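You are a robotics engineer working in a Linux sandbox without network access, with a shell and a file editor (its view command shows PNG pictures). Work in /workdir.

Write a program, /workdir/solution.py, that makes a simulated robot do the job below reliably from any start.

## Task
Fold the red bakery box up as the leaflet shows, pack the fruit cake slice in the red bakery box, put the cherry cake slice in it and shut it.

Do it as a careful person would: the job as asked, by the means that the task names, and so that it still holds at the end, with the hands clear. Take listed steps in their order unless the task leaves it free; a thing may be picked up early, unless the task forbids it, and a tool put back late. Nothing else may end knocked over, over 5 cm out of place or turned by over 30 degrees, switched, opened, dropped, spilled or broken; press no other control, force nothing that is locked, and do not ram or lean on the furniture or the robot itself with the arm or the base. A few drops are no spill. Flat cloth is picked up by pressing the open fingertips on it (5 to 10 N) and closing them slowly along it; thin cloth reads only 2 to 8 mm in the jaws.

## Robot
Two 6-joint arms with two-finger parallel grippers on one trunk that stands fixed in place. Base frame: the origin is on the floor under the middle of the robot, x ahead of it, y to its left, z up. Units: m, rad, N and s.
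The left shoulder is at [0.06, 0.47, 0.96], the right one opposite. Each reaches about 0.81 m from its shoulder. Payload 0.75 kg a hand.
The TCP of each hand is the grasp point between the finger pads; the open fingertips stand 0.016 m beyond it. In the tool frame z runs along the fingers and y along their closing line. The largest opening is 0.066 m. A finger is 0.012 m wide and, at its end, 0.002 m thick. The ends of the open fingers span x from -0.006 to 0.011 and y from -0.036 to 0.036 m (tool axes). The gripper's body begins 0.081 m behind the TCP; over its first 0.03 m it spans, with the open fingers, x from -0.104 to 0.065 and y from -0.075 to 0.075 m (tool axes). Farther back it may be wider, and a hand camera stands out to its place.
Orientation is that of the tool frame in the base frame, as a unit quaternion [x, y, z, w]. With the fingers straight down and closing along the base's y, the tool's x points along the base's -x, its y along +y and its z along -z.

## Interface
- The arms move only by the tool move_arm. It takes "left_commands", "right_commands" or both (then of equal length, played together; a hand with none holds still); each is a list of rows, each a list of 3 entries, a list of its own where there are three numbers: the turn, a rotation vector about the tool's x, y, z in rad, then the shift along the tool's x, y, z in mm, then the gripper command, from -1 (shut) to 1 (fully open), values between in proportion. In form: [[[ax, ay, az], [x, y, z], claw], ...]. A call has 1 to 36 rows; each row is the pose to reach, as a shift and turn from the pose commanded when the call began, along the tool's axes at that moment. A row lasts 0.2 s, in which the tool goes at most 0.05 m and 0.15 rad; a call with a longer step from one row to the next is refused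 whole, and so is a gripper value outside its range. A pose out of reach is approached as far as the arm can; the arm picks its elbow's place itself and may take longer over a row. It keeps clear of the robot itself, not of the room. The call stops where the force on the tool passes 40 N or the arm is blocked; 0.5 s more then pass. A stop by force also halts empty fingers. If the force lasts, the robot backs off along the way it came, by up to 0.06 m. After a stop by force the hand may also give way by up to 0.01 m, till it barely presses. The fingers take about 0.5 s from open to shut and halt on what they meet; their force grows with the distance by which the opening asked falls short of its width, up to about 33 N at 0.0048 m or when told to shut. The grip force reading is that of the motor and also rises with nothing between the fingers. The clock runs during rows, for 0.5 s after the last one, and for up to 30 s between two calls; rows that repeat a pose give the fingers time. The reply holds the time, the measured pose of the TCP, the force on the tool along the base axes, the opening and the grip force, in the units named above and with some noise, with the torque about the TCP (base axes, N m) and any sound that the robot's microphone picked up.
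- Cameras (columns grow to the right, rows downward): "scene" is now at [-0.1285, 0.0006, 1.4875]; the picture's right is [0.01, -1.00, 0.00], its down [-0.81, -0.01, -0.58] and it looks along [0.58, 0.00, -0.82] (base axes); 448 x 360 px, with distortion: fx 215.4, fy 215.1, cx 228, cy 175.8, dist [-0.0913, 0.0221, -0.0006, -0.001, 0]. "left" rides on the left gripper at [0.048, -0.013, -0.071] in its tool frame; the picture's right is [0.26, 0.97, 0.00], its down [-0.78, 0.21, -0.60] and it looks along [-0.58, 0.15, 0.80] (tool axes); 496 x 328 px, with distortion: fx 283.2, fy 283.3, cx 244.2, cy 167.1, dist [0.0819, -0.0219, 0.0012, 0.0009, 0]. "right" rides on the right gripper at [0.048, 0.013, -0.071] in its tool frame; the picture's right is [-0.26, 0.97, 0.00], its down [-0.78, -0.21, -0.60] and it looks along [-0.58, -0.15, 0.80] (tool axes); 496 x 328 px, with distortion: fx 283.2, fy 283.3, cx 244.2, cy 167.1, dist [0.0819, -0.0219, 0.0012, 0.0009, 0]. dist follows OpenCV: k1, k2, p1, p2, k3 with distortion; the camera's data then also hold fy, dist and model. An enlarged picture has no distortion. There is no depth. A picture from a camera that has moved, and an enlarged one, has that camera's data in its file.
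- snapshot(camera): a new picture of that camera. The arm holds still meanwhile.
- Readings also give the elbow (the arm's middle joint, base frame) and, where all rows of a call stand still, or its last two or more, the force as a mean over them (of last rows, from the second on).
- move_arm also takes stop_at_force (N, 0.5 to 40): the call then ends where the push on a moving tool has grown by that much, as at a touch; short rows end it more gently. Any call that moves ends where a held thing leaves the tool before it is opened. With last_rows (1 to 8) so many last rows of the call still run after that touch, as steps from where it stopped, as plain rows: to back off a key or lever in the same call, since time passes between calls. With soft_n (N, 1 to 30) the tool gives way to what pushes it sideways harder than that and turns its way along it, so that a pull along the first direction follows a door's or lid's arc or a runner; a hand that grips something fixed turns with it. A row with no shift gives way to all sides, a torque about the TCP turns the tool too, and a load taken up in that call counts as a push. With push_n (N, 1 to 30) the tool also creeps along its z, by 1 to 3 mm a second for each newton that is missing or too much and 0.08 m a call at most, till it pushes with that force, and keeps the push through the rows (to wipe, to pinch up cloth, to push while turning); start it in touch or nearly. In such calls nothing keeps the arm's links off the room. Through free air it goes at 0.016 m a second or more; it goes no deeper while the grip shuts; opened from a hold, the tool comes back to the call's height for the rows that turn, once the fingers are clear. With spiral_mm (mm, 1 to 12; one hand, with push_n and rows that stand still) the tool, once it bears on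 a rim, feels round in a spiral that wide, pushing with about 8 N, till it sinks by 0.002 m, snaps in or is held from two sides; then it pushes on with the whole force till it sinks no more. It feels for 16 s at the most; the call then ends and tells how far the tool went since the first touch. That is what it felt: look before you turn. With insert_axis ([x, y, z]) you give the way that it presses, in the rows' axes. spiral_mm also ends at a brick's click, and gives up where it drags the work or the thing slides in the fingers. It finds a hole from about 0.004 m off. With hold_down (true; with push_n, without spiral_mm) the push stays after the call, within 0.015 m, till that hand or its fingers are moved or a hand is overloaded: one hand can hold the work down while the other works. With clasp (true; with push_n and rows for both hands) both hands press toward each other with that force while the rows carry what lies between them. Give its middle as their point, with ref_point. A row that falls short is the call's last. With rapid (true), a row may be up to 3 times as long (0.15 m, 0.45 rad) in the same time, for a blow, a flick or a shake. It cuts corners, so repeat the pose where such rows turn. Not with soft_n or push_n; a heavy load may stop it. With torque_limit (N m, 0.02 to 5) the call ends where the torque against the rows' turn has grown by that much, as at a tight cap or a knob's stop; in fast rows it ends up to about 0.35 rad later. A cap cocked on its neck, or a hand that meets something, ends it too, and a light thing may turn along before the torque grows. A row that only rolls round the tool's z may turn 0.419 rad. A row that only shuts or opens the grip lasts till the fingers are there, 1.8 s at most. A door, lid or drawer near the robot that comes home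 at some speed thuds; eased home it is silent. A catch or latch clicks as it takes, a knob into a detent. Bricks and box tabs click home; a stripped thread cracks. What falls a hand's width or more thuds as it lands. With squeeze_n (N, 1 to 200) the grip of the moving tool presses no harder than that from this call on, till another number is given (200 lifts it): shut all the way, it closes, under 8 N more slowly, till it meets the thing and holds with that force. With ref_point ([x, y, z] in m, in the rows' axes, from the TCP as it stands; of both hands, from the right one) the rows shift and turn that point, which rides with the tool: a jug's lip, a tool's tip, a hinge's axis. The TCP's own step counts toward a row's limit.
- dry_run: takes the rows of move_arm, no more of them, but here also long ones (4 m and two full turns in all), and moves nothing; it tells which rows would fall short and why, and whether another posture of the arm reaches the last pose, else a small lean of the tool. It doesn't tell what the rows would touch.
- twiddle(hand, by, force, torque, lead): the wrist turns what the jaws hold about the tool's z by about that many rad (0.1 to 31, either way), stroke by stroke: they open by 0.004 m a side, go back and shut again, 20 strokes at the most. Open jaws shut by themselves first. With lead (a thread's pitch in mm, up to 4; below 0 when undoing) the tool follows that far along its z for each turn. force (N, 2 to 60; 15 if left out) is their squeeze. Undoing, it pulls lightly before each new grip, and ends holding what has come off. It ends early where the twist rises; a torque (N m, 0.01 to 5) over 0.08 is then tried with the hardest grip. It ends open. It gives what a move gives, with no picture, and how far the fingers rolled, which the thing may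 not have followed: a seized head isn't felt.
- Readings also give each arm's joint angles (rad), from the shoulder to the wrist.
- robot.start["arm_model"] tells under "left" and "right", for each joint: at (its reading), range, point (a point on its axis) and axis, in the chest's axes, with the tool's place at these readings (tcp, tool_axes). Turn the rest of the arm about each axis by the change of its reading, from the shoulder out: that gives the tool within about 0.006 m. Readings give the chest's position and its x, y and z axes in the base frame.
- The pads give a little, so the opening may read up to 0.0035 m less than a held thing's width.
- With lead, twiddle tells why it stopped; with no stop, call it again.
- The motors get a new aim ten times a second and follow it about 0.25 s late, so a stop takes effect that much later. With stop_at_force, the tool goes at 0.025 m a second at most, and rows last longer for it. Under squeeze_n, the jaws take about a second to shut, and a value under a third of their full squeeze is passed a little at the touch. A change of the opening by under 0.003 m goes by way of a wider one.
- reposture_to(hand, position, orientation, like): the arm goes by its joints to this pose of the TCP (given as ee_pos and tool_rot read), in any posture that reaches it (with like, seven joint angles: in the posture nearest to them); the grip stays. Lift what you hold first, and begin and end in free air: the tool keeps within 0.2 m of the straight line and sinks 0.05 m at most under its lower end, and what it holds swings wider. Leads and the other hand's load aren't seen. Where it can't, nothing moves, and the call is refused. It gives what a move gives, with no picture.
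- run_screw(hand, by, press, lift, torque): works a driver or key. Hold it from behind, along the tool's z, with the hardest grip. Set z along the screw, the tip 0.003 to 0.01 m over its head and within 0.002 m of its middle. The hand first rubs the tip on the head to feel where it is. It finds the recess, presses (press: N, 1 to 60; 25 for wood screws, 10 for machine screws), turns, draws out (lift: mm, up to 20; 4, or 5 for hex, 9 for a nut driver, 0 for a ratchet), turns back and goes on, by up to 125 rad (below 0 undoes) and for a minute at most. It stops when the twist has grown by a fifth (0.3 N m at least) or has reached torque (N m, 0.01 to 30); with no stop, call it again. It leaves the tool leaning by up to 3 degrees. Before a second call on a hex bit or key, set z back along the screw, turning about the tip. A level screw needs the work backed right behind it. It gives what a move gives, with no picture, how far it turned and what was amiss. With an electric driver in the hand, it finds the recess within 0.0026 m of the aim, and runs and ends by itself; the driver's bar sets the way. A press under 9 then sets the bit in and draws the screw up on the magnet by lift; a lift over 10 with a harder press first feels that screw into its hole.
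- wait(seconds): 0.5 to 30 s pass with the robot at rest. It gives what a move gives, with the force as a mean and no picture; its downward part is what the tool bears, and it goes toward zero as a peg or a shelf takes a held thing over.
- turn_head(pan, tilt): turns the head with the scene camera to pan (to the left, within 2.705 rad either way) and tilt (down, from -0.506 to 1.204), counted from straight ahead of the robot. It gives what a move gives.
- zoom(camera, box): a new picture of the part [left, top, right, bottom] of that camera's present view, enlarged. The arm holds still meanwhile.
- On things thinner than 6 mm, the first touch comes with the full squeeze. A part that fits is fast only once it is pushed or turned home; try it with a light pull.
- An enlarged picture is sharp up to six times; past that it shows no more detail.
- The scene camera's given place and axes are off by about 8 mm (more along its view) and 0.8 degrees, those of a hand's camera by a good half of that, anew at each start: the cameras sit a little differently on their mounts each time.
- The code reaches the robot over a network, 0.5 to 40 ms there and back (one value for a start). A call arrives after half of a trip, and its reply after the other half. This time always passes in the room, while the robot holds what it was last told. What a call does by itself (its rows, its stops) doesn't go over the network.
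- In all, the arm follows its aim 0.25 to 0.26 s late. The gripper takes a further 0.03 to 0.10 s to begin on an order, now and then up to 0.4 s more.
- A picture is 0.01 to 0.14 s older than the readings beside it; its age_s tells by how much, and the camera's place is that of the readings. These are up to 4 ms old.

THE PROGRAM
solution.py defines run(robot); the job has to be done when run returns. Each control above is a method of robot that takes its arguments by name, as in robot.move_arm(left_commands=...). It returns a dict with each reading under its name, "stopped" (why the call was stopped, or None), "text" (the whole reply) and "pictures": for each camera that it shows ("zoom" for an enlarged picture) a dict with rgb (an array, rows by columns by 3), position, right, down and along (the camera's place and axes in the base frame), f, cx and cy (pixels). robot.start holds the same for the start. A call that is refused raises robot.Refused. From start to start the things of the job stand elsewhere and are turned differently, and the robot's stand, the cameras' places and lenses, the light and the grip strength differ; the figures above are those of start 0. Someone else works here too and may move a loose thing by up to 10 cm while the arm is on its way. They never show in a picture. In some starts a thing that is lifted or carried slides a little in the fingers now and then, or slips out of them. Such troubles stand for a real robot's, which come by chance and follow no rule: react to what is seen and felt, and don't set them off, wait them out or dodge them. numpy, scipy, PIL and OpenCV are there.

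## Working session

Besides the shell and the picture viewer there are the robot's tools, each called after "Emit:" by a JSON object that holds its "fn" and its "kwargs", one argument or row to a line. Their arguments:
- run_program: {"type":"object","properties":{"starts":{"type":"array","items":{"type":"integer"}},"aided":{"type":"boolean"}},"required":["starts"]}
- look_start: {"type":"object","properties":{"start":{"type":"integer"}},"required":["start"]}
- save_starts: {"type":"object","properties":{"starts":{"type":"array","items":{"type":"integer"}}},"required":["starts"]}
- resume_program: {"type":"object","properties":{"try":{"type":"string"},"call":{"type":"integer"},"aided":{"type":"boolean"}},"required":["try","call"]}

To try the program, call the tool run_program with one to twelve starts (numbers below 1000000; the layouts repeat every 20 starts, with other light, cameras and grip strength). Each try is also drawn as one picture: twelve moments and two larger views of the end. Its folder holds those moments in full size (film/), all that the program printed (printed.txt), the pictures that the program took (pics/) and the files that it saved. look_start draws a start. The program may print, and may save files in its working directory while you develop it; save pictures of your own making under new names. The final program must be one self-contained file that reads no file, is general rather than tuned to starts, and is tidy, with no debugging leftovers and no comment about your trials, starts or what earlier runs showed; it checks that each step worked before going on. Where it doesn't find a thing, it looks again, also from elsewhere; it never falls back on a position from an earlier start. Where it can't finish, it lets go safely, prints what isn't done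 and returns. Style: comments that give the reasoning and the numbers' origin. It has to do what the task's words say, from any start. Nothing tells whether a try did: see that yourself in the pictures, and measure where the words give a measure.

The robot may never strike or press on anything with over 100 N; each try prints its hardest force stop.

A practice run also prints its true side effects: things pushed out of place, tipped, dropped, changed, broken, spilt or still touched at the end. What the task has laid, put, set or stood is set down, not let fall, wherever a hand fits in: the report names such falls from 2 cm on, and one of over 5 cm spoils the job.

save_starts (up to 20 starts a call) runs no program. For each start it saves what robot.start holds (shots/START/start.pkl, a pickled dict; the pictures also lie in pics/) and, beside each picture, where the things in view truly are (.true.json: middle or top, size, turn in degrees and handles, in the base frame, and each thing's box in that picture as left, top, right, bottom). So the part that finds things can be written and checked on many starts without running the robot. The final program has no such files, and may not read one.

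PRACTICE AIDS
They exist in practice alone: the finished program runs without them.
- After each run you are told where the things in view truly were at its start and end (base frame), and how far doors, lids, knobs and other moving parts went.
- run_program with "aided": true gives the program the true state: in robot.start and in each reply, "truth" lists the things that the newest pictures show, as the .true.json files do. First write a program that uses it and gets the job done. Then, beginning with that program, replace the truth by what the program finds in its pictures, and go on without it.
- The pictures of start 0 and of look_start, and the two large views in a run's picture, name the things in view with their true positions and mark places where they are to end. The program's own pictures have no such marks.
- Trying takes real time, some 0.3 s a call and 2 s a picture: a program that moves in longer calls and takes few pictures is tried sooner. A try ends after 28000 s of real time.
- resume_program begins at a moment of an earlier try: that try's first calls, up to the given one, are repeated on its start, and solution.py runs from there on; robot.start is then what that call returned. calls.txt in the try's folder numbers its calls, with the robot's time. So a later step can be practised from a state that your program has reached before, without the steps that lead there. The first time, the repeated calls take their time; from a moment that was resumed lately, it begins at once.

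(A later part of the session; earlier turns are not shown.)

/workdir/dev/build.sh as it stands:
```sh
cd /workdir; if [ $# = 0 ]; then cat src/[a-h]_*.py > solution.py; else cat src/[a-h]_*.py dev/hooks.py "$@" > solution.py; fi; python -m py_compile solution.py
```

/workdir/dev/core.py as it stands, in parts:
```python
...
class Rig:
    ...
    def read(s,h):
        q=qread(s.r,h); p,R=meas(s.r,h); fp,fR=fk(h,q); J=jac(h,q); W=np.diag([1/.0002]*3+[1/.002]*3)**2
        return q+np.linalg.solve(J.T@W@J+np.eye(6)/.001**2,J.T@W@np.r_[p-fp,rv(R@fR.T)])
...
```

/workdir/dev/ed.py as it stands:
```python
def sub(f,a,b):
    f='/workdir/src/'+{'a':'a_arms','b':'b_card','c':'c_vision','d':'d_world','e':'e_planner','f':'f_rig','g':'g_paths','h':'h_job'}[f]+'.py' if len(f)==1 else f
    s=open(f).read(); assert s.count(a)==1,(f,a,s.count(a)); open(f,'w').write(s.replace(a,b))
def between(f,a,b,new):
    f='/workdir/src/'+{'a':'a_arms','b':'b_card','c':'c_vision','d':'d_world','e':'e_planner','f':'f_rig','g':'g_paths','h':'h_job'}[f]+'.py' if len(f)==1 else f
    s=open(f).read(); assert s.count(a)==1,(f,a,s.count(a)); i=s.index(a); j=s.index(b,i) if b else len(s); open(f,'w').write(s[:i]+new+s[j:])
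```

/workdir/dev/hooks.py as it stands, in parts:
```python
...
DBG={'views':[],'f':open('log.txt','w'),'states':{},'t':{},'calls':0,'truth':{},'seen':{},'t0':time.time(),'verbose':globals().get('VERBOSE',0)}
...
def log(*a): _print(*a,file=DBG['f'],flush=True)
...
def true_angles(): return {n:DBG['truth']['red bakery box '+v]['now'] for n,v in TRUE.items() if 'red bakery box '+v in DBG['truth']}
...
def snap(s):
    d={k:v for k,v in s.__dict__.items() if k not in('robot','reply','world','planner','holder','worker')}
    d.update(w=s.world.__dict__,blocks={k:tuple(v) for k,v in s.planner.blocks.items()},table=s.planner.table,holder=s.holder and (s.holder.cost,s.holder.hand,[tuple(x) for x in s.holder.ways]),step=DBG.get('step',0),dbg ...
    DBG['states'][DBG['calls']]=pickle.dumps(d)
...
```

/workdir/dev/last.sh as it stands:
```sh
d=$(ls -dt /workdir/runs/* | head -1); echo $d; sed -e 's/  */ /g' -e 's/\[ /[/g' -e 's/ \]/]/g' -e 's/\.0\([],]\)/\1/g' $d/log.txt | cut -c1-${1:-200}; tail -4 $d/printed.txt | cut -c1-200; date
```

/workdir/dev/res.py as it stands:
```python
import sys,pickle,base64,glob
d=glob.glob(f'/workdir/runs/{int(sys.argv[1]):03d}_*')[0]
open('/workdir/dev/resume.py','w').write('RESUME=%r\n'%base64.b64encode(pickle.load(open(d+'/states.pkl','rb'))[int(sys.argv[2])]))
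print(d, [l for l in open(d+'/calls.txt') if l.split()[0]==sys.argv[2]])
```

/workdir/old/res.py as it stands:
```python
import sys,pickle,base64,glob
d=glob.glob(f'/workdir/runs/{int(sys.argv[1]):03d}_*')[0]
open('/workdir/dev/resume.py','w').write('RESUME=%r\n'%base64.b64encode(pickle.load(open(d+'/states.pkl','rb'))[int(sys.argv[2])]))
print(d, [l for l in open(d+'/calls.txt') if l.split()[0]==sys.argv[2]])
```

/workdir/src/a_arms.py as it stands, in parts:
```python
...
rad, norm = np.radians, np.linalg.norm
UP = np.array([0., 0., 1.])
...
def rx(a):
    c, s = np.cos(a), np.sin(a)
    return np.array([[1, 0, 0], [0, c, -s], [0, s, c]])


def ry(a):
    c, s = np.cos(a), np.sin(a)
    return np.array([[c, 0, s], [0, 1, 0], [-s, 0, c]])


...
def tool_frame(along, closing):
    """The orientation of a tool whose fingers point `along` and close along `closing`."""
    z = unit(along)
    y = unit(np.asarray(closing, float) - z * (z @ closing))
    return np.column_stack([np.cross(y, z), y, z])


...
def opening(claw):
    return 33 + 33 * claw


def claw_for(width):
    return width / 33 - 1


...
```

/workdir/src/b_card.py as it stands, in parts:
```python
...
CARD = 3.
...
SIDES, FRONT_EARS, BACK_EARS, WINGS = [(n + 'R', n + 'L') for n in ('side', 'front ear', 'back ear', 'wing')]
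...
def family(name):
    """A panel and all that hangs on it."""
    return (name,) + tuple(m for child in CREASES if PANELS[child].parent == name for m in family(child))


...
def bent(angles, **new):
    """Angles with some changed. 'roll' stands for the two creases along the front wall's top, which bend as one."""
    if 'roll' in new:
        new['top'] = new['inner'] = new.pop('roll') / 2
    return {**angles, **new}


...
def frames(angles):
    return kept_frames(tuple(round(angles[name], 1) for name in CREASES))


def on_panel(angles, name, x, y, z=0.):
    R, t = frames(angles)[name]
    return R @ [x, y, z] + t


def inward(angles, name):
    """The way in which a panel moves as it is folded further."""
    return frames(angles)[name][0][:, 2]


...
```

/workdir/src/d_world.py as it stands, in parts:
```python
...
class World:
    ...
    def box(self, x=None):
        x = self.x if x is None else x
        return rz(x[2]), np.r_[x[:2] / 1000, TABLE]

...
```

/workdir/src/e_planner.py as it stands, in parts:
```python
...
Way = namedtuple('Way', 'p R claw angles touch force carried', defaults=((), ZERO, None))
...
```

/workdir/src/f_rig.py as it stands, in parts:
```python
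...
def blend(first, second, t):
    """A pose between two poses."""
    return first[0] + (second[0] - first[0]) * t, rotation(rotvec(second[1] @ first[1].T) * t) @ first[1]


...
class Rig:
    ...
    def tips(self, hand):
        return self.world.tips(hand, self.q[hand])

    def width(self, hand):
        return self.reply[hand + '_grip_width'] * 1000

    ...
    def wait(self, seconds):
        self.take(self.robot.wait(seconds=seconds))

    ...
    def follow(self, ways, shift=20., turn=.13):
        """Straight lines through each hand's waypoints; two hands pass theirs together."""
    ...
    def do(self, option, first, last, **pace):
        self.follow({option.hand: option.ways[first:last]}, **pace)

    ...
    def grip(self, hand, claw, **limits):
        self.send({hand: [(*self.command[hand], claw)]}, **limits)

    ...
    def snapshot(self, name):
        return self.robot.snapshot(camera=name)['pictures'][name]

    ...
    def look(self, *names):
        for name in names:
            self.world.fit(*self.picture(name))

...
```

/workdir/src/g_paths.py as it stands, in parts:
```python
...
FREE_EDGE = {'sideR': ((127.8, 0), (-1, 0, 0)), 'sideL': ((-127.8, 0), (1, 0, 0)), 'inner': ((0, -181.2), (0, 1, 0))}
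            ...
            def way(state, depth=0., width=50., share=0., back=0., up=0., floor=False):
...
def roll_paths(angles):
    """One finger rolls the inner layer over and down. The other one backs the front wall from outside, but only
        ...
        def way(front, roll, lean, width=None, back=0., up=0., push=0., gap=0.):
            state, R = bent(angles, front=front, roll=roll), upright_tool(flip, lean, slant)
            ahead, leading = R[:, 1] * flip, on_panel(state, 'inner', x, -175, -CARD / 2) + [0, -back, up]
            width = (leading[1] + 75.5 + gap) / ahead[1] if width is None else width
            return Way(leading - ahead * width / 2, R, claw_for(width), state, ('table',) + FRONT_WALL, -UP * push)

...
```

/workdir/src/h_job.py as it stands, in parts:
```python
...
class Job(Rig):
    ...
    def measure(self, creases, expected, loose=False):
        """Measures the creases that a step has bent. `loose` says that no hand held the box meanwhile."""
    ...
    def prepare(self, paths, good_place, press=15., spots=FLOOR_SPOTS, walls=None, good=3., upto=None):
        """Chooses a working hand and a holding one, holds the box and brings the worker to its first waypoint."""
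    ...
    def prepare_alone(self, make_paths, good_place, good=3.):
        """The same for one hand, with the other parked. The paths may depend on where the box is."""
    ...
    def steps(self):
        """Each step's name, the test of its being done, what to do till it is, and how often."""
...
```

```bash
cd /workdir; sh dev/last.sh 150 | grep -v '^== ' | tail -n +71 | grep -E 'measured|!!|grip|plan|top|STUCK|END' | head -50; cat src/a_arms.py | sed -n 146,255p
```

```text
#396 to[-35 -71 65] sideL=81 feR=88 feL=82 front=58 top=33 inner=73 r[-35 -70 68] F[-1 -2 -7] w30.1
#401 t635 measured front 48(51) top 53(33) inner 52(70) [367. 120. -3.] front=51 inner=70
#401 plan r2.2/g15/az43t28[-35,-67,37] l0.4/g24/az0t0[76,0,27] 0s
#407 grip sideR=88 feL=80 <r 366 120 z1 -4 t0> l[75 1 25] F[6 -6 9] w2.0
#415 to[-35 -61 16] front=63 top=14 inner=86 r[-38 -65 9] F[-5 -13 6] w43.1
#416 to[-35 -65 13] sideL=76 top=25 inner=70 r[-37 -69 7] F[-9 -23 4] w45.8
#417 to[-35 -65 13] feL=82 front=67 top=14 inner=81 r[-37 -69 7] F[-9 -24 4] w40.1
#418 to[-35 -65 13] front=64 top=25 inner=70 r[-37 -70 7] F[-3 -9 0] w43.3
#419 to[-35 -65 13] top=16 inner=79 r[-37 -70 7] F[4 12 2] w39.8
#420 to[-35 -65 13] top=25 inner=70 r[-37 -71 7] F[-6 -16 2] w42.9
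#421 to[-35 -65 13] top=16 inner=78 r[-36 -71 7] F[5 13 2] w39.4
#422 to[-35 -71 10] top=25 inner=70 r[-36 -73 5] F[-8 -25 4] w42.6
#423 to[-35 -71 10] top=18 inner=76 r[-36 -72 5] F[-9 -24 5] w38.5
#424 to[-35 -71 10] top=26 inner=70 r[-36 -73 5] F[-5 -13 1] w41.7
#425 to[-35 -71 10] top=20 inner=75 r[-36 -73 6] F[-6 -19 1] w38.3
#426 to[-35 -71 10] feL=80 front=61 top=26 inner=70 r[-36 -74 6] F[-4 -10 0] w41.8
#427 to[-35 -71 10] top=21 inner=74 r[-36 -74 6] F[3 13 1] w38.2
#428 grip r[-36 -74 6] F[4 12 2] w38.2
#429 to[-35 -71 10] feL=82 front=68 top=18 r[-36 -73 8] F[-8 -28 4] w37.3
#431 to[-35 -71 10] sideL=73 feR=90 feL=90 front=90 top=-18 inner=36 <r 370 126 z1 -5 t0> r[-35 -66 21] F[-5 -17 11] w5.3
#433 to[-35 -71 10] top=-22 inner=36 r[-34 -67 21] F[7 23 3] w4.9
#434 to[-35 -71 65] feL=82 front=68 top=-0 inner=54 r[-32 -71 67] F[-1 -3 -8] w30.0
#439 t684 measured front 35(51) top 44(1) inner 45(60) [366. 132. -5.] front=51
#439 plan r2.6/g15/az43t28[-35,-67,50] l0.4/g24/az0t0[76,0,27] 0s
#445 grip sideR=89 <r 365 132 z1 -6 t0> l[73 1 26] F[-3 4 7] w1.9
#449 to[-35 -56 34] sideL=80 feR=117 feL=123 front=92 top=21 inner=73 r[-33 -51 47] F[-7 -19 13] w59.7
#450 to[-35 -57 24] feR=133 top=25 inner=69 r[-33 -50 45] F[-7 -23 19] w63.7
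#451 to[-35 -57 24] feR=118 top=20 inner=75 r[-33 -48 47] F[-4 -13 19] w55.4
#452 to[-35 -61 16] sideL=83 feR=130 feL=126 top=25 inner=71 r[-33 -49 47] F[-7 -21 21] w58.6
#453 to[-35 -61 16] feR=148 feL=123 top=5 inner=91 r[-32 -48 48] F[-10 -23 22] w51.7
#454 to[-35 -61 16] feR=128 feL=126 top=18 inner=82 r[-32 -48 45] F[-5 -15 20] w56.2
#455 to[-35 -61 16] sideL=88 feR=121 top=3 inner=100 r[-32 -50 44] F[-3 -5 24] w50.5
#461 to[-35 -65 13] top=-0 inner=60 r[-37 -67 9] F[4 12 4] w28.7
#464 to[-35 -71 10] front=74 top=3 inner=65 r[-37 -72 6] F[-9 -28 6] w30.6
#468 to[-35 -71 10] top=-2 inner=51 r[-37 -71 17] F[-10 -24 4] w31.5
#469 to[-35 -71 10] front=86 top=-12 inner=42 r[-38 -69 20] F[4 16 11] w13.6
#470 grip feL=90 front=90 top=-24 inner=39 <r 367 135 z1 -7 t0> r[-37 -69 23] F[-11 -28 8] w5.2
#471 to[-35 -71 10] top=-12 inner=29 r[-36 -66 22] F[-12 -27 16] w5.3
#473 to[-35 -71 10] top=-16 r[-37 -66 22] F[4 22 4] w5.1
#474 to[-35 -71 65] feL=84 front=71 top=-1 inner=50 r[-32 -70 65] F[-1 -3 -8] w30.2
#477 t731 measured front 61(58) top 50(0) [368. 148. -7.] 
#483 grip sideR=89 l[74 1 27] F[1 -1 8] w2.0
#477 plan r1.9/g21/az63t22[-35,-66,42] l0.3/g33/az0t0[76,12,27] 17s
#493 grip sideR=89 feR=86 l[76 14 26] F[2 -1 7] w2.0
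#497 to[-35 -58 26] top=3 inner=59 <r 389 112 z1 1 t0> r[-38 -62 18] F[-8 -13 4] w60.1
!! 503 stopped in row 1 (right hand): the held thing left the tool; the commanded pose is now the measured one
#513 grip r[-37 -73 7] F[-7 -14 8] w23.5
#514 to[-35 -71 10] feL=90 front=90 top=-18 inner=37 r[-35 -68 20] F[-12 -24 14] w5.7
#515 to[-35 -71 10] top=-15 inner=34 r[-35 -68 20] F[-12 -27 15] w5.7
#516 to[-35 -71 10] top=-22 inner=37 r[-35 -68 21] F[8 18 2] w5.2


def chain(hand, q):
    """The TCP's position and orientation, and each joint's axis and a point on it."""
    A = rz(q[0])
    elbow = SHOULDER[hand] + A @ ry(q[1]) @ UPPER_ARM
    B = A @ ry(q[1] + q[2] - np.pi / 2)
    wrist = elbow + B[:, 0] * FOREARM
    C = B @ rx(q[3])
    D = C @ ry(q[4])
    R = D @ rx(q[5]) @ FLANGE
    axes = np.array([UP, A[:, 1], A[:, 1], B[:, 0], C[:, 1], D[:, 0]])
    return wrist + R[:, 2] * WRIST_TO_TCP, R, axes, np.array([SHOULDER[hand]] * 2 + [elbow] + [wrist] * 3)


def forward(hand, q):
    return chain(hand, q)[:2]


def jacobian(hand, q):
    p, _, axes, points = chain(hand, q)
    return np.vstack([np.cross(axes, p - points).T, axes.T])


def inverse(hand, p, R):
    """Joint angles, elbow up, for any number of TCP poses; nan where they are out of reach."""
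    upper, bend = norm(UPPER_ARM), np.arctan2(UPPER_ARM[0], UPPER_ARM[2])
    w = p - R[..., 2] * WRIST_TO_TCP - SHOULDER[hand]
    r, d = np.hypot(w[..., 0], w[..., 1]), norm(w, axis=-1)
    d = np.where(d < upper + FOREARM - 1e-4, np.maximum(d, .05), np.nan)
    q0 = np.arctan2(w[..., 1], w[..., 0])
    q1 = np.arctan2(r, w[..., 2]) - np.arccos((upper ** 2 + d * d - FOREARM ** 2) / (2 * upper * d)) - bend
    q2 = np.pi - np.arccos((upper ** 2 + FOREARM ** 2 - d * d) / (2 * upper * FOREARM)) + bend
    c0, s0, c, s = np.cos(q0), np.sin(q0), np.sin(q1 + q2), -np.cos(q1 + q2)
    M = np.stack([c0 * c, s0 * c, -s, -s0, c0, 0 * c0, c0 * s, s0 * s, c], -1).reshape(R.shape) @ R @ FLANGE.T
    return np.stack([q0, q1, q2, np.arctan2(M[..., 1, 0], -M[..., 2, 0]), np.arccos(np.clip(M[..., 0, 0], -1, 1)),
                     np.arctan2(M[..., 0, 1], M[..., 0, 2])], -1)


def gravity(hand, q):
    """The torque on each joint from the weights of upper arm (0.8 kg), forearm (0.6 kg) and hand (1.1 kg)."""
    _, R, axes, points = chain(hand, q)
    shoulder, elbow, wrist = points[1:4]
    links = [(.8, (shoulder + elbow) / 2, 2), (.6, (elbow + wrist) / 2, 3), (1.1, wrist + R @ [-.02, 0, .06], 6)]
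    return sum(-9.81 * mass * np.cross(axes, centre - points)[:, 2] * (np.arange(6) < joints)
               for mass, centre, joints in links)


def sag_and_friction(hand, q):
    """How far each joint hangs below its command, and how far friction keeps it behind (rad).

    The factors are a fit of read against commanded joint angles."""
    g = gravity(hand, q)
    return (np.array([0, 2 + 3 * g[1], 4, 14 * g[3], 6 * g[4], 0]) / 1000,
            np.array([2.5, 8 + 1.65 * abs(g[1]), 8, 2.5, 3.5, 2.5]) / 1000)


def read_pose(reply, hand):
    return np.array(reply[hand + '_ee_pos']), Rotation.from_quat(reply[hand + '_tool_rot']).as_matrix()


# All paths are those of the point midway between the fingertips. A finger is a wedge, 10 by 2 mm at its tip; the
# shapes below are the gripper's given spans and its outline in the pictures, in tool axes from the TCP.
TIP = np.array([3.3, 0, 16])


def opening(claw):
    return 33 + 33 * claw


def claw_for(width):
    return width / 33 - 1


def filled(low, high, radius, corners=False):
    """Spheres (x, y, z, radius) that fill a block, with small ones in its corners if these matter."""
    ticks = [np.linspace(a + radius, b - radius, int(np.ceil((b - a - 2 * radius) / (1.3 * radius))) + 1)
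             if b - a > 2 * radius else [(a + b) / 2] for a, b in zip(low, high)]
    small = product(*[(a + 5, b - 5) for a, b in zip(low, high)]) if corners else ()
    return [(*p, radius) for p in product(*ticks)] + [(*p, 5) for p in small]


GRIPPER_BODY = (filled((-33, -70, -98), (28, 70, -64), 16, True) + filled((-33, -36, -135), (30, 36, -95), 20)
                + filled((-106, -24, -134), (-55, 24, -82), 18, True) + [(-45, 0, -112, 12), (54, 0, -78, 19)]
                + [(0, 0, z, 28) for z in (-150, -175, -200)])
# A few large spheres, for sorting out pairs of hand paths quickly.
ROUGH_HAND = np.array([(-2, 54, -81, 16), (-2, -54, -81, 16), (0, 0, -115, 28), (-86, 0, -108, 20), (54, 0, -78, 19),
                       (0, 0, -175, 28), (0, 0, -40, 12)]) - np.r_[TIP, 0]
# The corners of the shut fingers, from the tip up.
SHUT_FINGERS = np.array([(x, side * y, -u) for u in range(0, 64, 2) for side in (1, -1)
                         for x in (5 + .2 * u, -5 - .35 * u) for y in (.1 * u, 1.85 + .42 * u)])


@lru_cache(None)
def hand_spheres(width):
    """The hand as spheres about the fingertips; those of the fingers come first."""
    fingers = []
    for side, u in product((1, -1), (1.5, 6, 12, 20, 30, 42, 55, 68)):
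        r = min(1.9 + .32 * u, 20) / 2
        fingers += [(x, side * (width / 2 + .1 * u + r), 16 - u, r)
                    for x in np.linspace(-1.7 - .35 * u + r, 8.3 + .2 * u - r, 3)]
    return np.array(fingers + GRIPPER_BODY) - np.r_[TIP, 0]


FINGER_SPHERES = len(hand_spheres(0)) - len(GRIPPER_BODY)
```

```bash
cd /workdir; cat > /tmp/p.py <<'E'
exec(open('/workdir/dev/ed.py').read())
between('g',"            way(90, max(100, roll + 20), 20, 60, push=5)",'def tip_paths','''            way(90, max(100, roll + 20), 20, 60, push=5), way(90, 125, 20, push=7, gap=7),
            way(90, 145, 20, push=7, gap=4), way(90, 160, 19, push=6, gap=1), way(90, 180, -6, push=6),
            way(90, 180, 0, 30, -10), way(90, 180, 0, 30, -10, 55)]


''')
E
python /tmp/p.py; cat > dev/e1.py <<'E'
LIMIT=1500
def test(s):
    angles=s.world.angles(); option=s.prepare(roll_paths(angles),'front'); h=option.hand; W=option.ways
    def note(tag):
        t=true_angles(); log(tag,f"f{t['front']:.0f} t{t['top']:.0f} i{t['inner']:.0f} eR{t['front earR']:.0f} eL{t['front earL']:.0f} sL{t['sideL']:.0f}",s.tips(h)[0].round(),f"{np.degrees(np.arcsin(s.tips(h)[1][1,2])):.0f}",np.round(s.reply[h+'_ft_force']),f'w{s.width(h):.1f}')
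    s.do(option,1,2); s.do(option,2,5,shift=10); note(4)
    for i in (5,6,7):
        w=W[i]
        for _ in range(3):
            s.follow({h:[w._replace(claw=max(w.claw,claw_for(s.width(h)+3)))]},8); s.follow({h:[w]}); note(f'{i} {w.p.round()} w{opening(w.claw):.0f}')
            if s.width(h)<opening(w.claw)+4: break
    for t in (.25,.5,.75,1):
        p,R=blend(W[7],W[8],t); s.follow({h:[W[8]._replace(p=p,R=R,claw=W[7].claw+(claw_for(5)-W[7].claw)*t)]}); note(t)
    home=W[8]._replace(claw=-1)
    for lean in (0,-4,-8,8,-6):
        s.follow({h: [home._replace(R=rx(rad(lean)) @ home.R)]}); note(f'rock {lean}')
E
python dev/res.py 76 372; sh dev/build.sh dev/resume.py dev/e1.py
```

```text
/workdir/runs/076_start4 ['372 599.4 s zoom\n']
```

Emit:
{"fn": "resume_program", "kwargs": {
  "try": "runs/076_start4",
  "call": 372,
  "aided": true
}}

```text
start 4: the program ran to its end; ended at 640 s after 34 calls; force stops 1, the hardest at 40 N; side effects: sb box is still touched; sb box front is still touched; sb box inner is still touched; sb box right side is still touched; picture: runs/077_start4/film.png
truly, at the start (base frame, m): red bakery box middle [0.422, -0.005, 0.741], turned -5.0 degrees; fruit cake slice middle [0.386, -0.314, 0.76], turned -114.0 degrees; red bakery box inside top [0.422, -0.003, 0.743], turned -5.0 degrees; cherry cake slice middle [0.466, -0.356, 0.76], turned -121.0 degrees; serving board middle [0.426, -0.335, 0.745], turned -117.0 degrees; red bakery box left back ear middle [0.329, 0.103, 0.741], turned to 0.0 degrees (shut 90.0, open 0.0); red bakery box left side middle [0.32, 0.004, 0.741], turned to -0.0 degrees (shut 90.0, open 0.0); red bakery box inner wall middle [0.408, -0.161, 0.741], turned to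 0.0 degrees (shut 90.0, open 0.0); red bakery box back wall middle [0.431, 0.094, 0.741], turned to -0.0 degrees (shut 90.0, open 0.0); red bakery box wall top middle [0.411, -0.133, 0.741], turned to -0.0 degrees (shut 90.0, open 0.0); red bakery box left lid wing middle [0.349, 0.2, 0.741], turned to 0.0 degrees (shut 90.0, open 0.0); red bakery box left front ear middle [0.312, -0.096, 0.741], turned to -0.0 degrees (shut 90.0, open 0.0); red bakery box front wall middle [0.413, -0.104, 0.741], turned to -0.0 degrees (shut 90.0, open 0.0); red bakery box lid middle [0.439, 0.189, 0.741], turned to 0.0 degrees (shut 90.0, open 0.0); red bakery box right front ear middle [0.515, -0.114, 0.741], turned to -0.0 degrees (shut 90.0, open 0.0); red bakery box right back ear middle [0.533, 0.085, 0.741], turned to 0.0 degrees (shut 90.0, open 0.0)
truly, at the end (base frame, m): red bakery box middle [0.382, 0.108, 0.741], turned 3.0 degrees; red bakery box inside top [0.382, 0.11, 0.743], turned 3.0 degrees; cherry cake slice middle [0.466, -0.356, 0.76], turned -121.0 degrees; red bakery box left front ear middle [0.337, 0.035, 0.768], turned to 90.0 degrees (shut 90.0, open 0.0); red bakery box right side middle [0.458, 0.112, 0.767], turned to 90.1 degrees (shut 90.0, open 0.0); red bakery box front wall middle [0.386, 0.034, 0.767], turned to 90.5 degrees (shut 90.0, open 0.0); red bakery box inner wall middle [0.385, 0.041, 0.771], turned to 120.3 degrees (shut 90.0, open 0.0); red bakery box wall top middle [0.386, 0.038, 0.794], turned to 59.1 degrees (shut 90.0, open 0.0); red bakery box right back ear middle [0.458, 0.211, 0.767], turned to -9.3 degrees (shut 90.0, open 0.0); red bakery box left side middle [0.305, 0.104, 0.767], turned to 87.8 degrees (shut 90.0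, open 0.0); red bakery box right front ear middle [0.433, 0.04, 0.767], turned to 89.9 degrees (shut 90.0, open 0.0); red bakery box back wall middle [0.377, 0.208, 0.741], turned to 0.1 degrees (shut 90.0, open 0.0); red bakery box left back ear middle [0.3, 0.204, 0.767], turned to -0.3 degrees (shut 90.0, open 0.0); red bakery box right lid wing middle [0.463, 0.31, 0.742], turned to 0.1 degrees (shut 90.0, open 0.0); red bakery box lid middle [0.372, 0.302, 0.742], turned to -0.1 degrees (shut 90.0, open 0.0); red bakery box left lid wing middle [0.281, 0.301, 0.742], turned to 0.2 degrees (shut 90.0, open 0.0)
truly, parts that move: red bakery box left back ear turns from 90 (shut) to 0 (open) degrees: 0 at the start, -8.6 to 0.4 on the way, -0.3 at the end; red bakery box left side turns from 90 (shut) to 0 (open) degrees: -0 at the start, -0 to 138.8 on the way, 87.8 at the end; red bakery box inner wall turns from 90 (shut) to 0 (open) degrees: 0 at the start, -1.3 to 121.5 on the way, 120.3 at the end; red bakery box back wall turns from 90 (shut) to 0 (open) degrees: -0 at the start, -0.2 to 0.3 on the way, 0.1 at the end; red bakery box wall top turns from 90 (shut) to 0 (open) degrees: -0 at the start, -1.3 to 59.1 on the way, 59.1 at the end; red bakery box left lid wing turns from 90 (shut) to 0 (open) degrees: 0 at the start, 0 to 0.2 on the way, 0.2 at the end; red bakery box left front ear turns from 90 (shut) to 0 (open) degrees: -0 at the start, -8.6 to 135.6 on the way, 90 at the end; red bakery box front wall turns from 90 (shut) to 0 (open) degrees: -0 at the start, -0 to 91.9 on the way, 90.5 at the end
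```

```bash
cd /workdir; sh dev/last.sh 150
```

```text
/workdir/runs/077_start4
#382 moved l0.4/g30/az0t0[-76,-12,27] [380. 100. 4.] [381. 109. 4.] sideR=82 sideL=81 feR=80 feL=79 beR=-9 front=48 top=22 inner=27 <r 383 108 z1 3 t0
#372 plan r2.6/g20/az63t22[-35,-78,74] l0.4/g31/az0t0[76,25,27] 10s
4 f91 t21 i73 eR90 eL93 sL79 [-33. -54. 47.] 20 [-7. -16. 11.] w59.5
5 [-35. -57. 23.] w54 f89 t22 i94 eR90 eL89 sL81 [-33. -53. 31.] 21 [4. 6. 9.] w54.8
6 [-35. -61. 13.] w40 f89 t28 i104 eR90 eL89 sL83 [-33. -58. 22.] 20 [2. 4. 13.] w41.7
7 [-35. -64. 10.] w27 f89 t46 i112 eR90 eL90 sL86 [-35. -66. 7.] 18 [-3. -6. 6.] w27.0
!! 399 stopped in row 1 (right hand): the held thing left the tool; the commanded pose is now the measured one
0.25 f90 t46 i120 eR90 eL90 sL87 [-38. -66. 4.] 12 [0. -1. 4.] w21.3
0.5 f90 t51 i121 eR90 eL90 sL88 [-39. -69. 4.] 6 [-6. -10. 4.] w16.3
0.75 f90 t55 i122 eR90 eL90 sL88 [-39. -70. 4.] -0 [-10. -20. 4.] w11.7
1 f90 t59 i121 eR90 eL90 sL88 [-39. -71. 4.] -6 [-11. -26. 4.] w9.0
rock 0 f90 t59 i120 eR90 eL90 sL88 [-39. -71. 4.] -6 [-12. -25. 4.] w8.8
STUCK the right hand does not reach
END 504 639.6 {'move_arm': (24, 29), 'zoom': (3, 1), 'snapshot': (5, 2), 'reposture_to': (2, 1)} sideR=90 sideL=88 feR=90 feL=90 front=90 top=59 inner
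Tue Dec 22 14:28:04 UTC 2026
```

```bash
cd /workdir; for d in runs/0*; do n=$(cat $d/log.txt $d/printed.txt 2>/dev/null | grep -c 'click'); [ $n -gt 0 ] && echo -n "$(basename $d):$n "; done; echo; ls runs | grep -v start0 | tr '\n' ' '; echo; for d in $(grep -l -E 'click' runs/0[0-5]*/log.txt runs/0[0-5]*/printed.txt 2>/dev/null | head -4); do echo $d; grep -B12 -m1 click $d | sed -e 's/  */ /g' | cut -c1-170; done
```

```text
051_start0:1 053_start0:1 069_start0:1 
003_start10 004_start4 005_start10 006_start4 007_start4 008_start4 009_start10 010_start4 011_start17 012_start17 013_start4 014_start4 015_start4 016_start4 017_start4 018_start4 019_start4 020_start4 021_start4 022_start4 023_start4 024_start4 027_start12 027_start5 027_start8 028_start5 029_start5 067_start16 067_start28 067_start4 070_start4 071_start4 072_start4 073_start4 074_start4 075_start4 076_start4 077_start4 
runs/051_start0/log.txt
do [('right', 1.8, 19, (63, 22, 64), [-35.0, -77.0, 81.0]), ('left', 0.8, 21, (-90, 10, -180), [76.0, 25.0, 27.0])] 2.5
#138 pinched sideR=89 sideL=81 fearR=87 bearR=-3 front=49 top=45 inner=2 <380 104 6 t0> [76.4 24. 24.4] F[ 6 -4 11] w1.8
#140 1:2 aim [ -35. -149. 81.8] [ -35.4 -148.8 80.9] F[2 2 6] w53.8
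#141 2:8 aim [-35. -63.9 11.8] sideL=91 fearR=90 front=90 top=98 inner=60 <381 107 5 t0> [-33.9 -57.3 20.1] F[ -5 -11 8] w24.1
#142 squeezed inner=63 [-33.7 -58. 20. ] F[-4 -7 11] w20.1
#144 centred fearL=90 <380 106 6 t0> [-33.8 -59.4 20.5] F[-4 -9 8] w20.0
#145 rock 6 top=76 inner=93 [-34.1 -62.9 21.4] F[ 8 21 0] w14.4
#146 rock -4 sideL=88 fearL=91 top=71 inner=100 <380 105 6 t0> [-33.4 -63.7 21. ] F[ -7 -16 13] w13.2
#147 rock 7 fearL=90 inner=108 <380 106 6 t0> [-33.7 -65. 20. ] F[11 23 1] w9.2
#148 rock 0 top=80 inner=100 <380 104 6 t0> [-33.8 -67.3 19.5] F[ -9 -18 13] w8.6
SOUND heard: click, click
runs/053_start0/log.txt
alone left 0.9 35 (0, 0, 0) [ 0. -71. 29.]
#176 1:2 aim [ 0. -70.6 29. ] sideR=90 sideL=90 fearL=90 bearR=84 bearL=80 front=90 top=79 inner=100 <379 108 6 t0> [ -3. -69.7 25.6] F[ 0 -2 6] w36.1
SOUND heard: click, click
```

```bash
cd /workdir; cat > dev/e1.py <<'E'
LIMIT=1500
def test(s):
    angles=s.world.angles(); option=s.prepare(roll_paths(angles),'front'); h=option.hand; W=option.ways
    def note(tag):
        t=true_angles(); F,o=frames({**angles,**t})['inner']; p,R=s.tips(h); lead=p+R[:,1]*np.sign(R[1,1])*s.width(h)/2
        log(tag,f"f{t['front']:.0f} t{t['top']:.0f} i{t['inner']:.0f} eR{t['front earR']:.0f} eL{t['front earL']:.0f} sL{t['sideL']:.0f}",((lead-o)@F+[0,132,0]).round(),np.round(s.reply[h+'_ft_force']),np.round(np.array(DBG['truth']['red bakery box']['centre'][:2])*1000))
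    R=W[3].R; ahead=R[:,1]*np.sign(R[1,1])
    def way(f,t,i,N=0,off=0):
        st=bent(angles,front=f,top=t,inner=i); n=inward(st,'inner')
        return W[3]._replace(p=on_panel(st,'inner',-35,-148,-1.5-off)-ahead*32,force=n*N)
    s.follow({h:[way(51,22,27,0,15)._replace(p=way(51,22,27,0,15).p+UP*40),way(51,22,27,0,15)]})
    for a in ((70,22,27,0),(88,24,27,2),(90,30,27,6),(90,35,27,10),(90,45,27,14),(90,55,27,17),(90,70,27,18),(90,85,27,18),(90,95,27,18),(90,95,27,18),(90,60,27,5),(90,40,27,0),(70,40,27,0),(50,40,27,0,8)):
        s.follow({h:[way(*a)]},8); s.snapshot('scene'); note(a)
E
sh dev/build.sh dev/resume.py dev/e1.py
```

```text
(no output)
```

Emit:
{"fn": "resume_program", "kwargs": {
  "try": "runs/076_start4",
  "call": 372,
  "aided": true
}}

```text
start 4: the program ran to its end; ended at 635 s after 47 calls; force stops 0; side effects: sb box right side is still touched; picture: runs/078_start4/film.png
truly, at the start (base frame, m): red bakery box middle [0.422, -0.005, 0.741], turned -5.0 degrees; fruit cake slice middle [0.386, -0.314, 0.76], turned -114.0 degrees; red bakery box inside top [0.422, -0.003, 0.743], turned -5.0 degrees; cherry cake slice middle [0.466, -0.356, 0.76], turned -121.0 degrees; serving board middle [0.426, -0.335, 0.745], turned -117.0 degrees; red bakery box left back ear middle [0.329, 0.103, 0.741], turned to 0.0 degrees (shut 90.0, open 0.0); red bakery box left side middle [0.32, 0.004, 0.741], turned to -0.0 degrees (shut 90.0, open 0.0); red bakery box inner wall middle [0.408, -0.161, 0.741], turned to 0.0 degrees (shut 90.0, open 0.0); red bakery box back wall middle [0.431, 0.094, 0.741], turned to -0.0 degrees (shut 90.0, open 0.0); red bakery box wall top middle [0.411, -0.133, 0.741], turned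 to -0.0 degrees (shut 90.0, open 0.0); red bakery box left lid wing middle [0.349, 0.2, 0.741], turned to 0.0 degrees (shut 90.0, open 0.0); red bakery box left front ear middle [0.312, -0.096, 0.741], turned to -0.0 degrees (shut 90.0, open 0.0); red bakery box front wall middle [0.413, -0.104, 0.741], turned to -0.0 degrees (shut 90.0, open 0.0); red bakery box lid middle [0.439, 0.189, 0.741], turned to 0.0 degrees (shut 90.0, open 0.0); red bakery box right front ear middle [0.515, -0.114, 0.741], turned to -0.0 degrees (shut 90.0, open 0.0); red bakery box right back ear middle [0.533, 0.085, 0.741], turned to 0.0 degrees (shut 90.0, open 0.0)
truly, at the end (base frame, m): red bakery box middle [0.381, 0.107, 0.741], turned 3.0 degrees; fruit cake slice middle [0.386, -0.314, 0.76], turned -114.0 degrees; red bakery box inside top [0.381, 0.109, 0.743], turned 3.0 degrees; cherry cake slice middle [0.466, -0.356, 0.76], turned -121.0 degrees; red bakery box right side middle [0.457, 0.111, 0.767], turned to 90.0 degrees (shut 90.0, open 0.0); red bakery box wall top middle [0.387, -0.001, 0.783], turned to 22.4 degrees (shut 90.0, open 0.0); red bakery box inner wall middle [0.386, 0.009, 0.809], turned to 45.6 degrees (shut 90.0, open 0.0); red bakery box right back ear middle [0.457, 0.21, 0.767], turned to -9.3 degrees (shut 90.0, open 0.0); red bakery box left front ear middle [0.333, 0.029, 0.771], turned to 79.3 degrees (shut 90.0, open 0.0); red bakery box front wall middle [0.386, 0.017, 0.761], turned to 48.7 degrees (shut 90.0, open 0.0); red bakery box right front ear middle [0.432, 0.038, 0.767], turned to 87.1 degrees (shut 90.0, open 0.0); red bakery box back wall middle [0.376, 0.207, 0.741], turned to 0.1 degrees (shut 90.0, open 0.0); red bakery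 box left side middle [0.301, 0.103, 0.767], turned to 80.9 degrees (shut 90.0, open 0.0); red bakery box left back ear middle [0.295, 0.202, 0.767], turned to -0.3 degrees (shut 90.0, open 0.0); red bakery box right lid wing middle [0.462, 0.309, 0.742], turned to 0.1 degrees (shut 90.0, open 0.0); red bakery box lid middle [0.371, 0.301, 0.742], turned to -0.1 degrees (shut 90.0, open 0.0)
truly, parts that move: red bakery box left back ear turns from 90 (shut) to 0 (open) degrees: 0 at the start, -0.3 to 0 on the way, -0.3 at the end; red bakery box left side turns from 90 (shut) to 0 (open) degrees: -0 at the start, -0 to 89 on the way, 80.9 at the end; red bakery box inner wall turns from 90 (shut) to 0 (open) degrees: 0 at the start, 0 to 91.8 on the way, 45.6 at the end; red bakery box back wall turns from 90 (shut) to 0 (open) degrees: -0 at the start, -0.1 to 0.2 on the way, 0.1 at the end; red bakery box wall top turns from 90 (shut) to 0 (open) degrees: -0 at the start, -0 to 39.1 on the way, 22.4 at the end; red bakery box left lid wing turns from 90 (shut) to 0 (open) degrees: 0 at the start, 0 to 0.2 on the way, 0.2 at the end; red bakery box left front ear turns from 90 (shut) to 0 (open) degrees: -0 at the start, -0 to 95.1 on the way, 79.3 at the end; red bakery box front wall turns from 90 (shut) to 0 (open) degrees: -0 at the start, -0 to 90.7 on the way, 48.7 at the end
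```

```bash
cd /workdir; sh dev/last.sh 150
```

```text
/workdir/runs/078_start4
#382 moved l0.4/g30/az0t0[-76,-12,27] [380. 100. 4.] [380. 108. 4.] sideR=82 sideL=81 feR=80 feL=79 beR=-9 front=48 top=22 inner=27 <r 383 107 z2 3 t0
#372 plan r2.5/g20/az63t22[-35,-78,74] l0.4/g31/az0t0[76,25,27] 13s
(70, 22, 27, 0) f72 t24 i28 eR88 eL85 sL78 [-35. -15. -4.] [-7. -14. 3.] [381. 107.]
(88, 24, 27, 2) f90 t26 i28 eR90 eL93 sL78 [-35. -15. -3.] [-8. -15. 3.] [381. 107.]
(90, 30, 27, 6) f91 t27 i36 eR90 eL94 sL78 [-36. -15. -2.] [-6. -14. 6.] [381. 107.]
(90, 35, 27, 10) f90 t28 i40 eR90 eL94 sL78 [-36. -16. -2.] [-5. -15. 8.] [381. 107.]
(90, 45, 27, 14) f91 t28 i49 eR90 eL94 sL78 [-36. -16. -2.] [-3. -14. 11.] [381. 107.]
(90, 55, 27, 17) f91 t31 i60 eR92 eL94 sL80 [-36. -16. -2.] [-6. -14. 11.] [381. 108.]
(90, 70, 27, 18) f91 t36 i61 eR91 eL95 sL81 [-36. -16. -2.] [-8. -11. 18.] [381. 108.]
(90, 85, 27, 18) f90 t38 i77 eR90 eL92 sL83 [-36. -16. -2.] [1. 8. 18.] [381. 108.]
(90, 95, 27, 18) f89 t38 i86 eR90 eL91 sL83 [-35. -17. -2.] [-2. 9. 19.] [381. 108.]
(90, 95, 27, 18) f88 t39 i92 eR90 eL89 sL84 [-34. -18. -2.] [-1. 10. 18.] [381. 108.]
(90, 60, 27, 5) f84 t34 i66 eR89 eL89 sL83 [-35. -22. -2.] [-1. -2. -7.] [381. 107.]
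(90, 40, 27, 0) f78 t29 i57 eR89 eL87 sL82 [-35. -30. -2.] [9. 15. -5.] [381. 107.]
(70, 40, 27, 0) f60 t29 i58 eR88 eL83 sL81 [-35. -30. -2.] [8. 14. -3.] [381. 107.]
(50, 40, 27, 0, 8) f49 t22 i46 eR87 eL79 sL81 [-35. -19. -6.] [9. 14. -5.] [381. 107.]
END 46 635.2 {'move_arm': (25, 32), 'zoom': (3, 2), 'snapshot': (19, 11)} sideR=90 feR=87 inner=46
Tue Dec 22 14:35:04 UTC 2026
```

```bash
cd /workdir; cat > dev/e1.py <<'E'
LIMIT=1500
def pry_paths(angles,name,span,leans,press):
    xy,d=map(np.array,FREE_EDGE[name]); touch=('table',)+family('front' if name=='inner' else name)
    for along,slant,flip in product((0,-18,18),(0,-8,8,-16,16),(1,-1)):
        pin=np.r_[xy+d[:2]*span+np.abs(d[1::-1])*along,CARD]
        def way(lean,width,up=0.,push=0.):
            ahead=d*np.cos(rad(lean))+UP*np.sin(rad(lean))
            R=tool_frame(d*np.sin(rad(lean))-UP*np.cos(rad(lean)),ahead*flip)@ry(rad(slant))
            return Way(pin-ahead*width/2+UP*(up+5*abs(R[2,0])),R,claw_for(width),angles,touch,-UP*push)
        yield abs(slant)/10+abs(along)/50,[way(6,65,60),way(6,65,12)]+[way(l,65,0,press) for l in (7,6,5,4,3,2,1,0,2)]+[way(l,span,0,press)._replace(claw=-1) for l in leans]+[way(leans[-1],65,3),way(leans[-1],65,50)]
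def pry(s,name,span,leans,press,squeeze):
    angles=s.world.angles(); o=s.prepare_alone(lambda:pry_paths(angles,name,span,leans,press),name if name in SIDES else 'front'); h=o.hand
    def note(tag):
        s.snapshot('scene'); t=true_angles(); B=DBG['truth']['red bakery box']; p,R=s.tips(h); ax=s.world.box()[0]@R[:,0]
        log(tag,*[f'{t[n]:.1f}' for n in ((name,) if name in SIDES else ('front','top','inner'))],p.round(1),f"T{ax@s.reply[h+'_torque']:.2f}",np.round(s.reply[h+'_ft_force']),f'w{s.width(h):.1f}',(np.array(B['centre'][:2])*1000).round(),B['tilt'])
    s.look(h); s.do(o,1,2); s.look(h)
    for i,l in enumerate((7,6,5,4,3,2,1,0,2),2): s.do(o,i,i+1); note(l)
    s.grip(h,-1,squeeze_n=squeeze); note('grip')
    for i,l in enumerate(leans,11):
        s.do(o,i,i+1); note(l)
        if s.width(h)<span-14 and name in SIDES: break
    s.wait(2); s.grip(h,1,squeeze_n=200); s.do(o,-2,None); s.measure((name,) if name in SIDES else ('front','roll'),angles)
def test(s):
    steps(s,last='finding')
    pry(s,'sideL',59,(-2,-6,-10,-15,-22,-30),20,12)
    snap(s)
    pry(s,'inner',61,(-2,-6,-10,-15,-22,-30),20,12)
E
sh dev/build.sh dev/e1.py
```

```text
(no output)
```

Emit:
{"fn": "run_program", "kwargs": {
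  "starts": [4],
  "aided": true
}}

```text
start 4: the program ran to its end; ended at 76 s after 99 calls; force stops 0; side effects: none; picture: runs/079_start4/film.png
truly, at the start (base frame, m): red bakery box middle [0.422, -0.005, 0.741], turned -5.0 degrees; fruit cake slice middle [0.386, -0.314, 0.76], turned -114.0 degrees; red bakery box inside top [0.422, -0.003, 0.743], turned -5.0 degrees; cherry cake slice middle [0.466, -0.356, 0.76], turned -121.0 degrees; serving board middle [0.426, -0.335, 0.745], turned -117.0 degrees; red bakery box left back ear middle [0.329, 0.103, 0.741], turned to 0.0 degrees (shut 90.0, open 0.0); red bakery box left side middle [0.32, 0.004, 0.741], turned to -0.0 degrees (shut 90.0, open 0.0); red bakery box inner wall middle [0.408, -0.161, 0.741], turned to 0.0 degrees (shut 90.0, open 0.0); red bakery box back wall middle [0.431, 0.094, 0.741], turned to -0.0 degrees (shut 90.0, open 0.0); red bakery box wall top middle [0.411, -0.133, 0.741], turned to -0.0 degrees (shut 90.0, open 0.0); red bakery box left lid wing middle [0.349, 0.2, 0.741], turned to 0.0 degrees (shut 90.0, open 0.0); red bakery box left front ear middle [0.312, -0.096, 0.741], turned to -0.0 degrees (shut 90.0, open 0.0); red bakery box front wall middle [0.413, -0.104, 0.741], turned to -0.0 degrees (shut 90.0, open 0.0); red bakery box lid middle [0.439, 0.189, 0.741], turned to 0.0 degrees (shut 90.0, open 0.0); red bakery box right front ear middle [0.515, -0.114, 0.741], turned to -0.0 degrees (shut 90.0, open 0.0); red bakery box right back ear middle [0.533, 0.085, 0.741], turned to 0.0 degrees (shut 90.0, open 0.0)
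truly, at the end (base frame, m): red bakery box middle [0.435, 0.006, 0.742], turned -7.0 degrees; fruit cake slice middle [0.386, -0.314, 0.76], turned -114.0 degrees; red bakery box inside top [0.435, 0.007, 0.743], turned -7.0 degrees; cherry cake slice middle [0.466, -0.356, 0.76], turned -121.0 degrees; serving board middle [0.426, -0.335, 0.745], turned -117.0 degrees; red bakery box lid flap middle [0.468, 0.288, 0.742], turned to 0.0 degrees (shut 90.0, open 0.0); red bakery box left lid wing middle [0.367, 0.212, 0.742], turned to 0.0 degrees (shut 90.0, open 0.0); red bakery box lid middle [0.457, 0.199, 0.741], turned to 0.0 degrees (shut 90.0, open 0.0); red bakery box inner wall middle [0.417, -0.15, 0.746], turned to 10.8 degrees (shut 90.0, open 0.0); red bakery box right lid wing middle [0.548, 0.191, 0.741], turned to 0.0 degrees (shut 90.0, open 0.0)
truly, parts that move: red bakery box left back ear turns from 90 (shut) to 0 (open) degrees: 0 at the start, 0 to 0.1 on the way, 0.1 at the end; red bakery box left side turns from 90 (shut) to 0 (open) degrees: -0 at the start, -0 to 23.4 on the way, 5.7 at the end; red bakery box inner wall turns from 90 (shut) to 0 (open) degrees: 0 at the start, -0.1 to 28.3 on the way, 10.8 at the end; red bakery box back wall turns from 90 (shut) to 0 (open) degrees: -0 at the start, -0 to 0.2 on the way, 0 at the end; red bakery box wall top turns from 90 (shut) to 0 (open) degrees: -0 at the start, -0.2 to 4.4 on the way, -0 at the end; red bakery box left lid wing turns from 90 (shut) to 0 (open) degrees: 0 at the start, 0 to 0 on the way, 0 at the end; red bakery box left front ear turns from 90 (shut) to 0 (open) degrees: -0 at the start, -0 to 0.3 on the way, 0.3 at the end; red bakery box front wall turns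 from 90 (shut) to 0 (open) degrees: -0 at the start, -0.2 to 0.7 on the way, -0 at the end
```

```bash
cd /workdir; sh dev/last.sh 150
```

```text
/workdir/runs/079_start4
== finding the box #12 t9 real 12
#12 plan l1.5/g46/az-53t10[-101,0,0] 0s
7 -0.0 [-103.3 1.2 6.2] T1.81 [2. -1. 36.] w65.7 [422. -5.] 0
6 -0.0 [-103.4 1.7 6.] T0.68 [-12. 21. 27.] w65.7 [422. -5.] 0
5 -0.0 [-103.5 1.4 5.4] T0.61 [-11. 20. 26.] w65.7 [422. -5.] 0
4 -0.0 [-103.5 1.4 4.9] T0.57 [-10. 18. 23.] w65.7 [422. -5.] 0
3 -0.0 [-103.3 1.4 4.4] T0.45 [-10. 16. 22.] w65.7 [422. -5.] 0
2 0.0 [-103.4 1.4 3.9] T-0.50 [-10. 16. 21.] w65.7 [422. -5.] 0
1 0.1 [-102.9 1.6 4.3] T-0.82 [-12. 17. 22.] w65.7 [422. -5.] 0
0 0.1 [-102.9 1.4 5.2] T-0.79 [-12. 18. 22.] w65.6 [422. -5.] 0
2 0.1 [-102.9 1.4 4.7] T-0.06 [7. -14. 7.] w65.8 [422. -5.] 0
grip 0.6 [-103.9 2.1 4.7] T-0.43 [2. -7. 7.] w51.1 [420. -5.] 0
-2 4.5 [-103.5 1.4 5.9] T-0.67 [-15. 18. 22.] w48.7 [422. -5.] 0
-6 8.4 [-102.8 1.1 7.5] T-0.74 [-16. 18. 22.] w48.7 [422. -6.] 0
-10 11.6 [-102.3 1. 8.9] T-0.73 [-16. 18. 20.] w48.6 [422. -6.] 0
-15 16.9 [-101.2 0.6 11.3] T-0.66 [-18. 18. 21.] w48.6 [422. -6.] 0
-22 23.4 [-99.7 0.1 14.2] T-0.75 [-19. 18. 21.] w48.7 [423. -6.] 0
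-30 5.6 [-91. 3.3 10.8] T0.01 [-2. -0. 14.] w24.2 [420. -2.] 0
#55 t42 measured sideL 5(6) [429. -3. -5.] sideL=6 <r 430 -6 z1 -6 t0> <f 386 -314 z20 -114 t0> <c 466 -356 z20 -121 t0>
#55 plan r0.3/g25/az90t6[0,-152,-1] 0s
7 0.7 -0.1 -0.1 [-0.9 -154.4 4.3] T1.54 [-2. -2. 36.] w66.0 [430. -6.] 0
6 0.7 -0.1 -0.1 [-1.1 -154.3 4.1] T0.64 [-17. -14. 27.] w66.0 [430. -6.] 0
5 0.7 -0.1 -0.1 [-1.2 -154.3 3.4] T0.49 [-16. -12. 24.] w66.0 [430. -6.] 0
4 0.7 -0.1 -0.1 [-1.3 -154.4 2.9] T0.41 [-13. -11. 23.] w66.0 [430. -6.] 0
3 0.1 -0.1 -0.1 [-1.2 -154.5 2.1] T0.46 [-10. -9. 20.] w66.0 [430. -6.] 0
2 -0.1 0.7 -0.1 [-1.2 -153.9 2.5] T-0.86 [-13. -12. 20.] w65.5 [430. -6.] 0
1 -0.1 0.7 -0.1 [-1.2 -153.9 2.9] T-0.88 [-12. -12. 19.] w65.5 [430. -6.] 0
0 -0.1 0.7 -0.1 [-1.3 -153.8 3.6] T-0.85 [-14. -13. 20.] w65.0 [430. -6.] 0
2 -0.1 0.8 -0.1 [-1.4 -154.3 2.6] T-0.02 [10. 9. 5.] w66.0 [430. -6.] 0
grip -0.1 0.3 1.3 [-0.9 -156.5 2.8] T0.00 [8. 8. 5.] w49.7 [430. -7.] 0
-2 -0.1 0.2 5.6 [-0.2 -155.6 4.6] T-0.62 [-12. -16. 20.] w47.3 [431. -5.] 0
-6 -0.1 0.5 9.2 [-0.1 -154.6 6.2] T-0.41 [-7. -12. 19.] w47.2 [431. -4.] 0
-10 -0.1 1.0 12.5 [0.2 -153.7 8.] T-0.76 [-13. -17. 20.] w47.2 [432. -4.] 0
-15 -0.2 3.4 15.0 [0.4 -152.5 10.3] T-0.73 [-11. -16. 18.] w47.1 [432. -3.] 0
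-22 -0.2 4.1 20.8 [0. -151.4 13.1] T-0.66 [-9. -16. 18.] w46.8 [432. -3.] 0
-30 -0.2 4.4 28.3 [0.2 -149.2 16.4] T-0.59 [-14. -22. 19.] w46.5 [433. -2.] 0
#99 t76 measured front -0(-0) top 5(-0) inner 5(11) [433. 8. -6.] inner=11 <r 435 6 z2 -7 t0>
END 81 76.4 {'move_arm': (45, 46), 'snapshot': (43, 22), 'zoom': (9, 5), 'wait': (2, 4)} 
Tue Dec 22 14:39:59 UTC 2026
```

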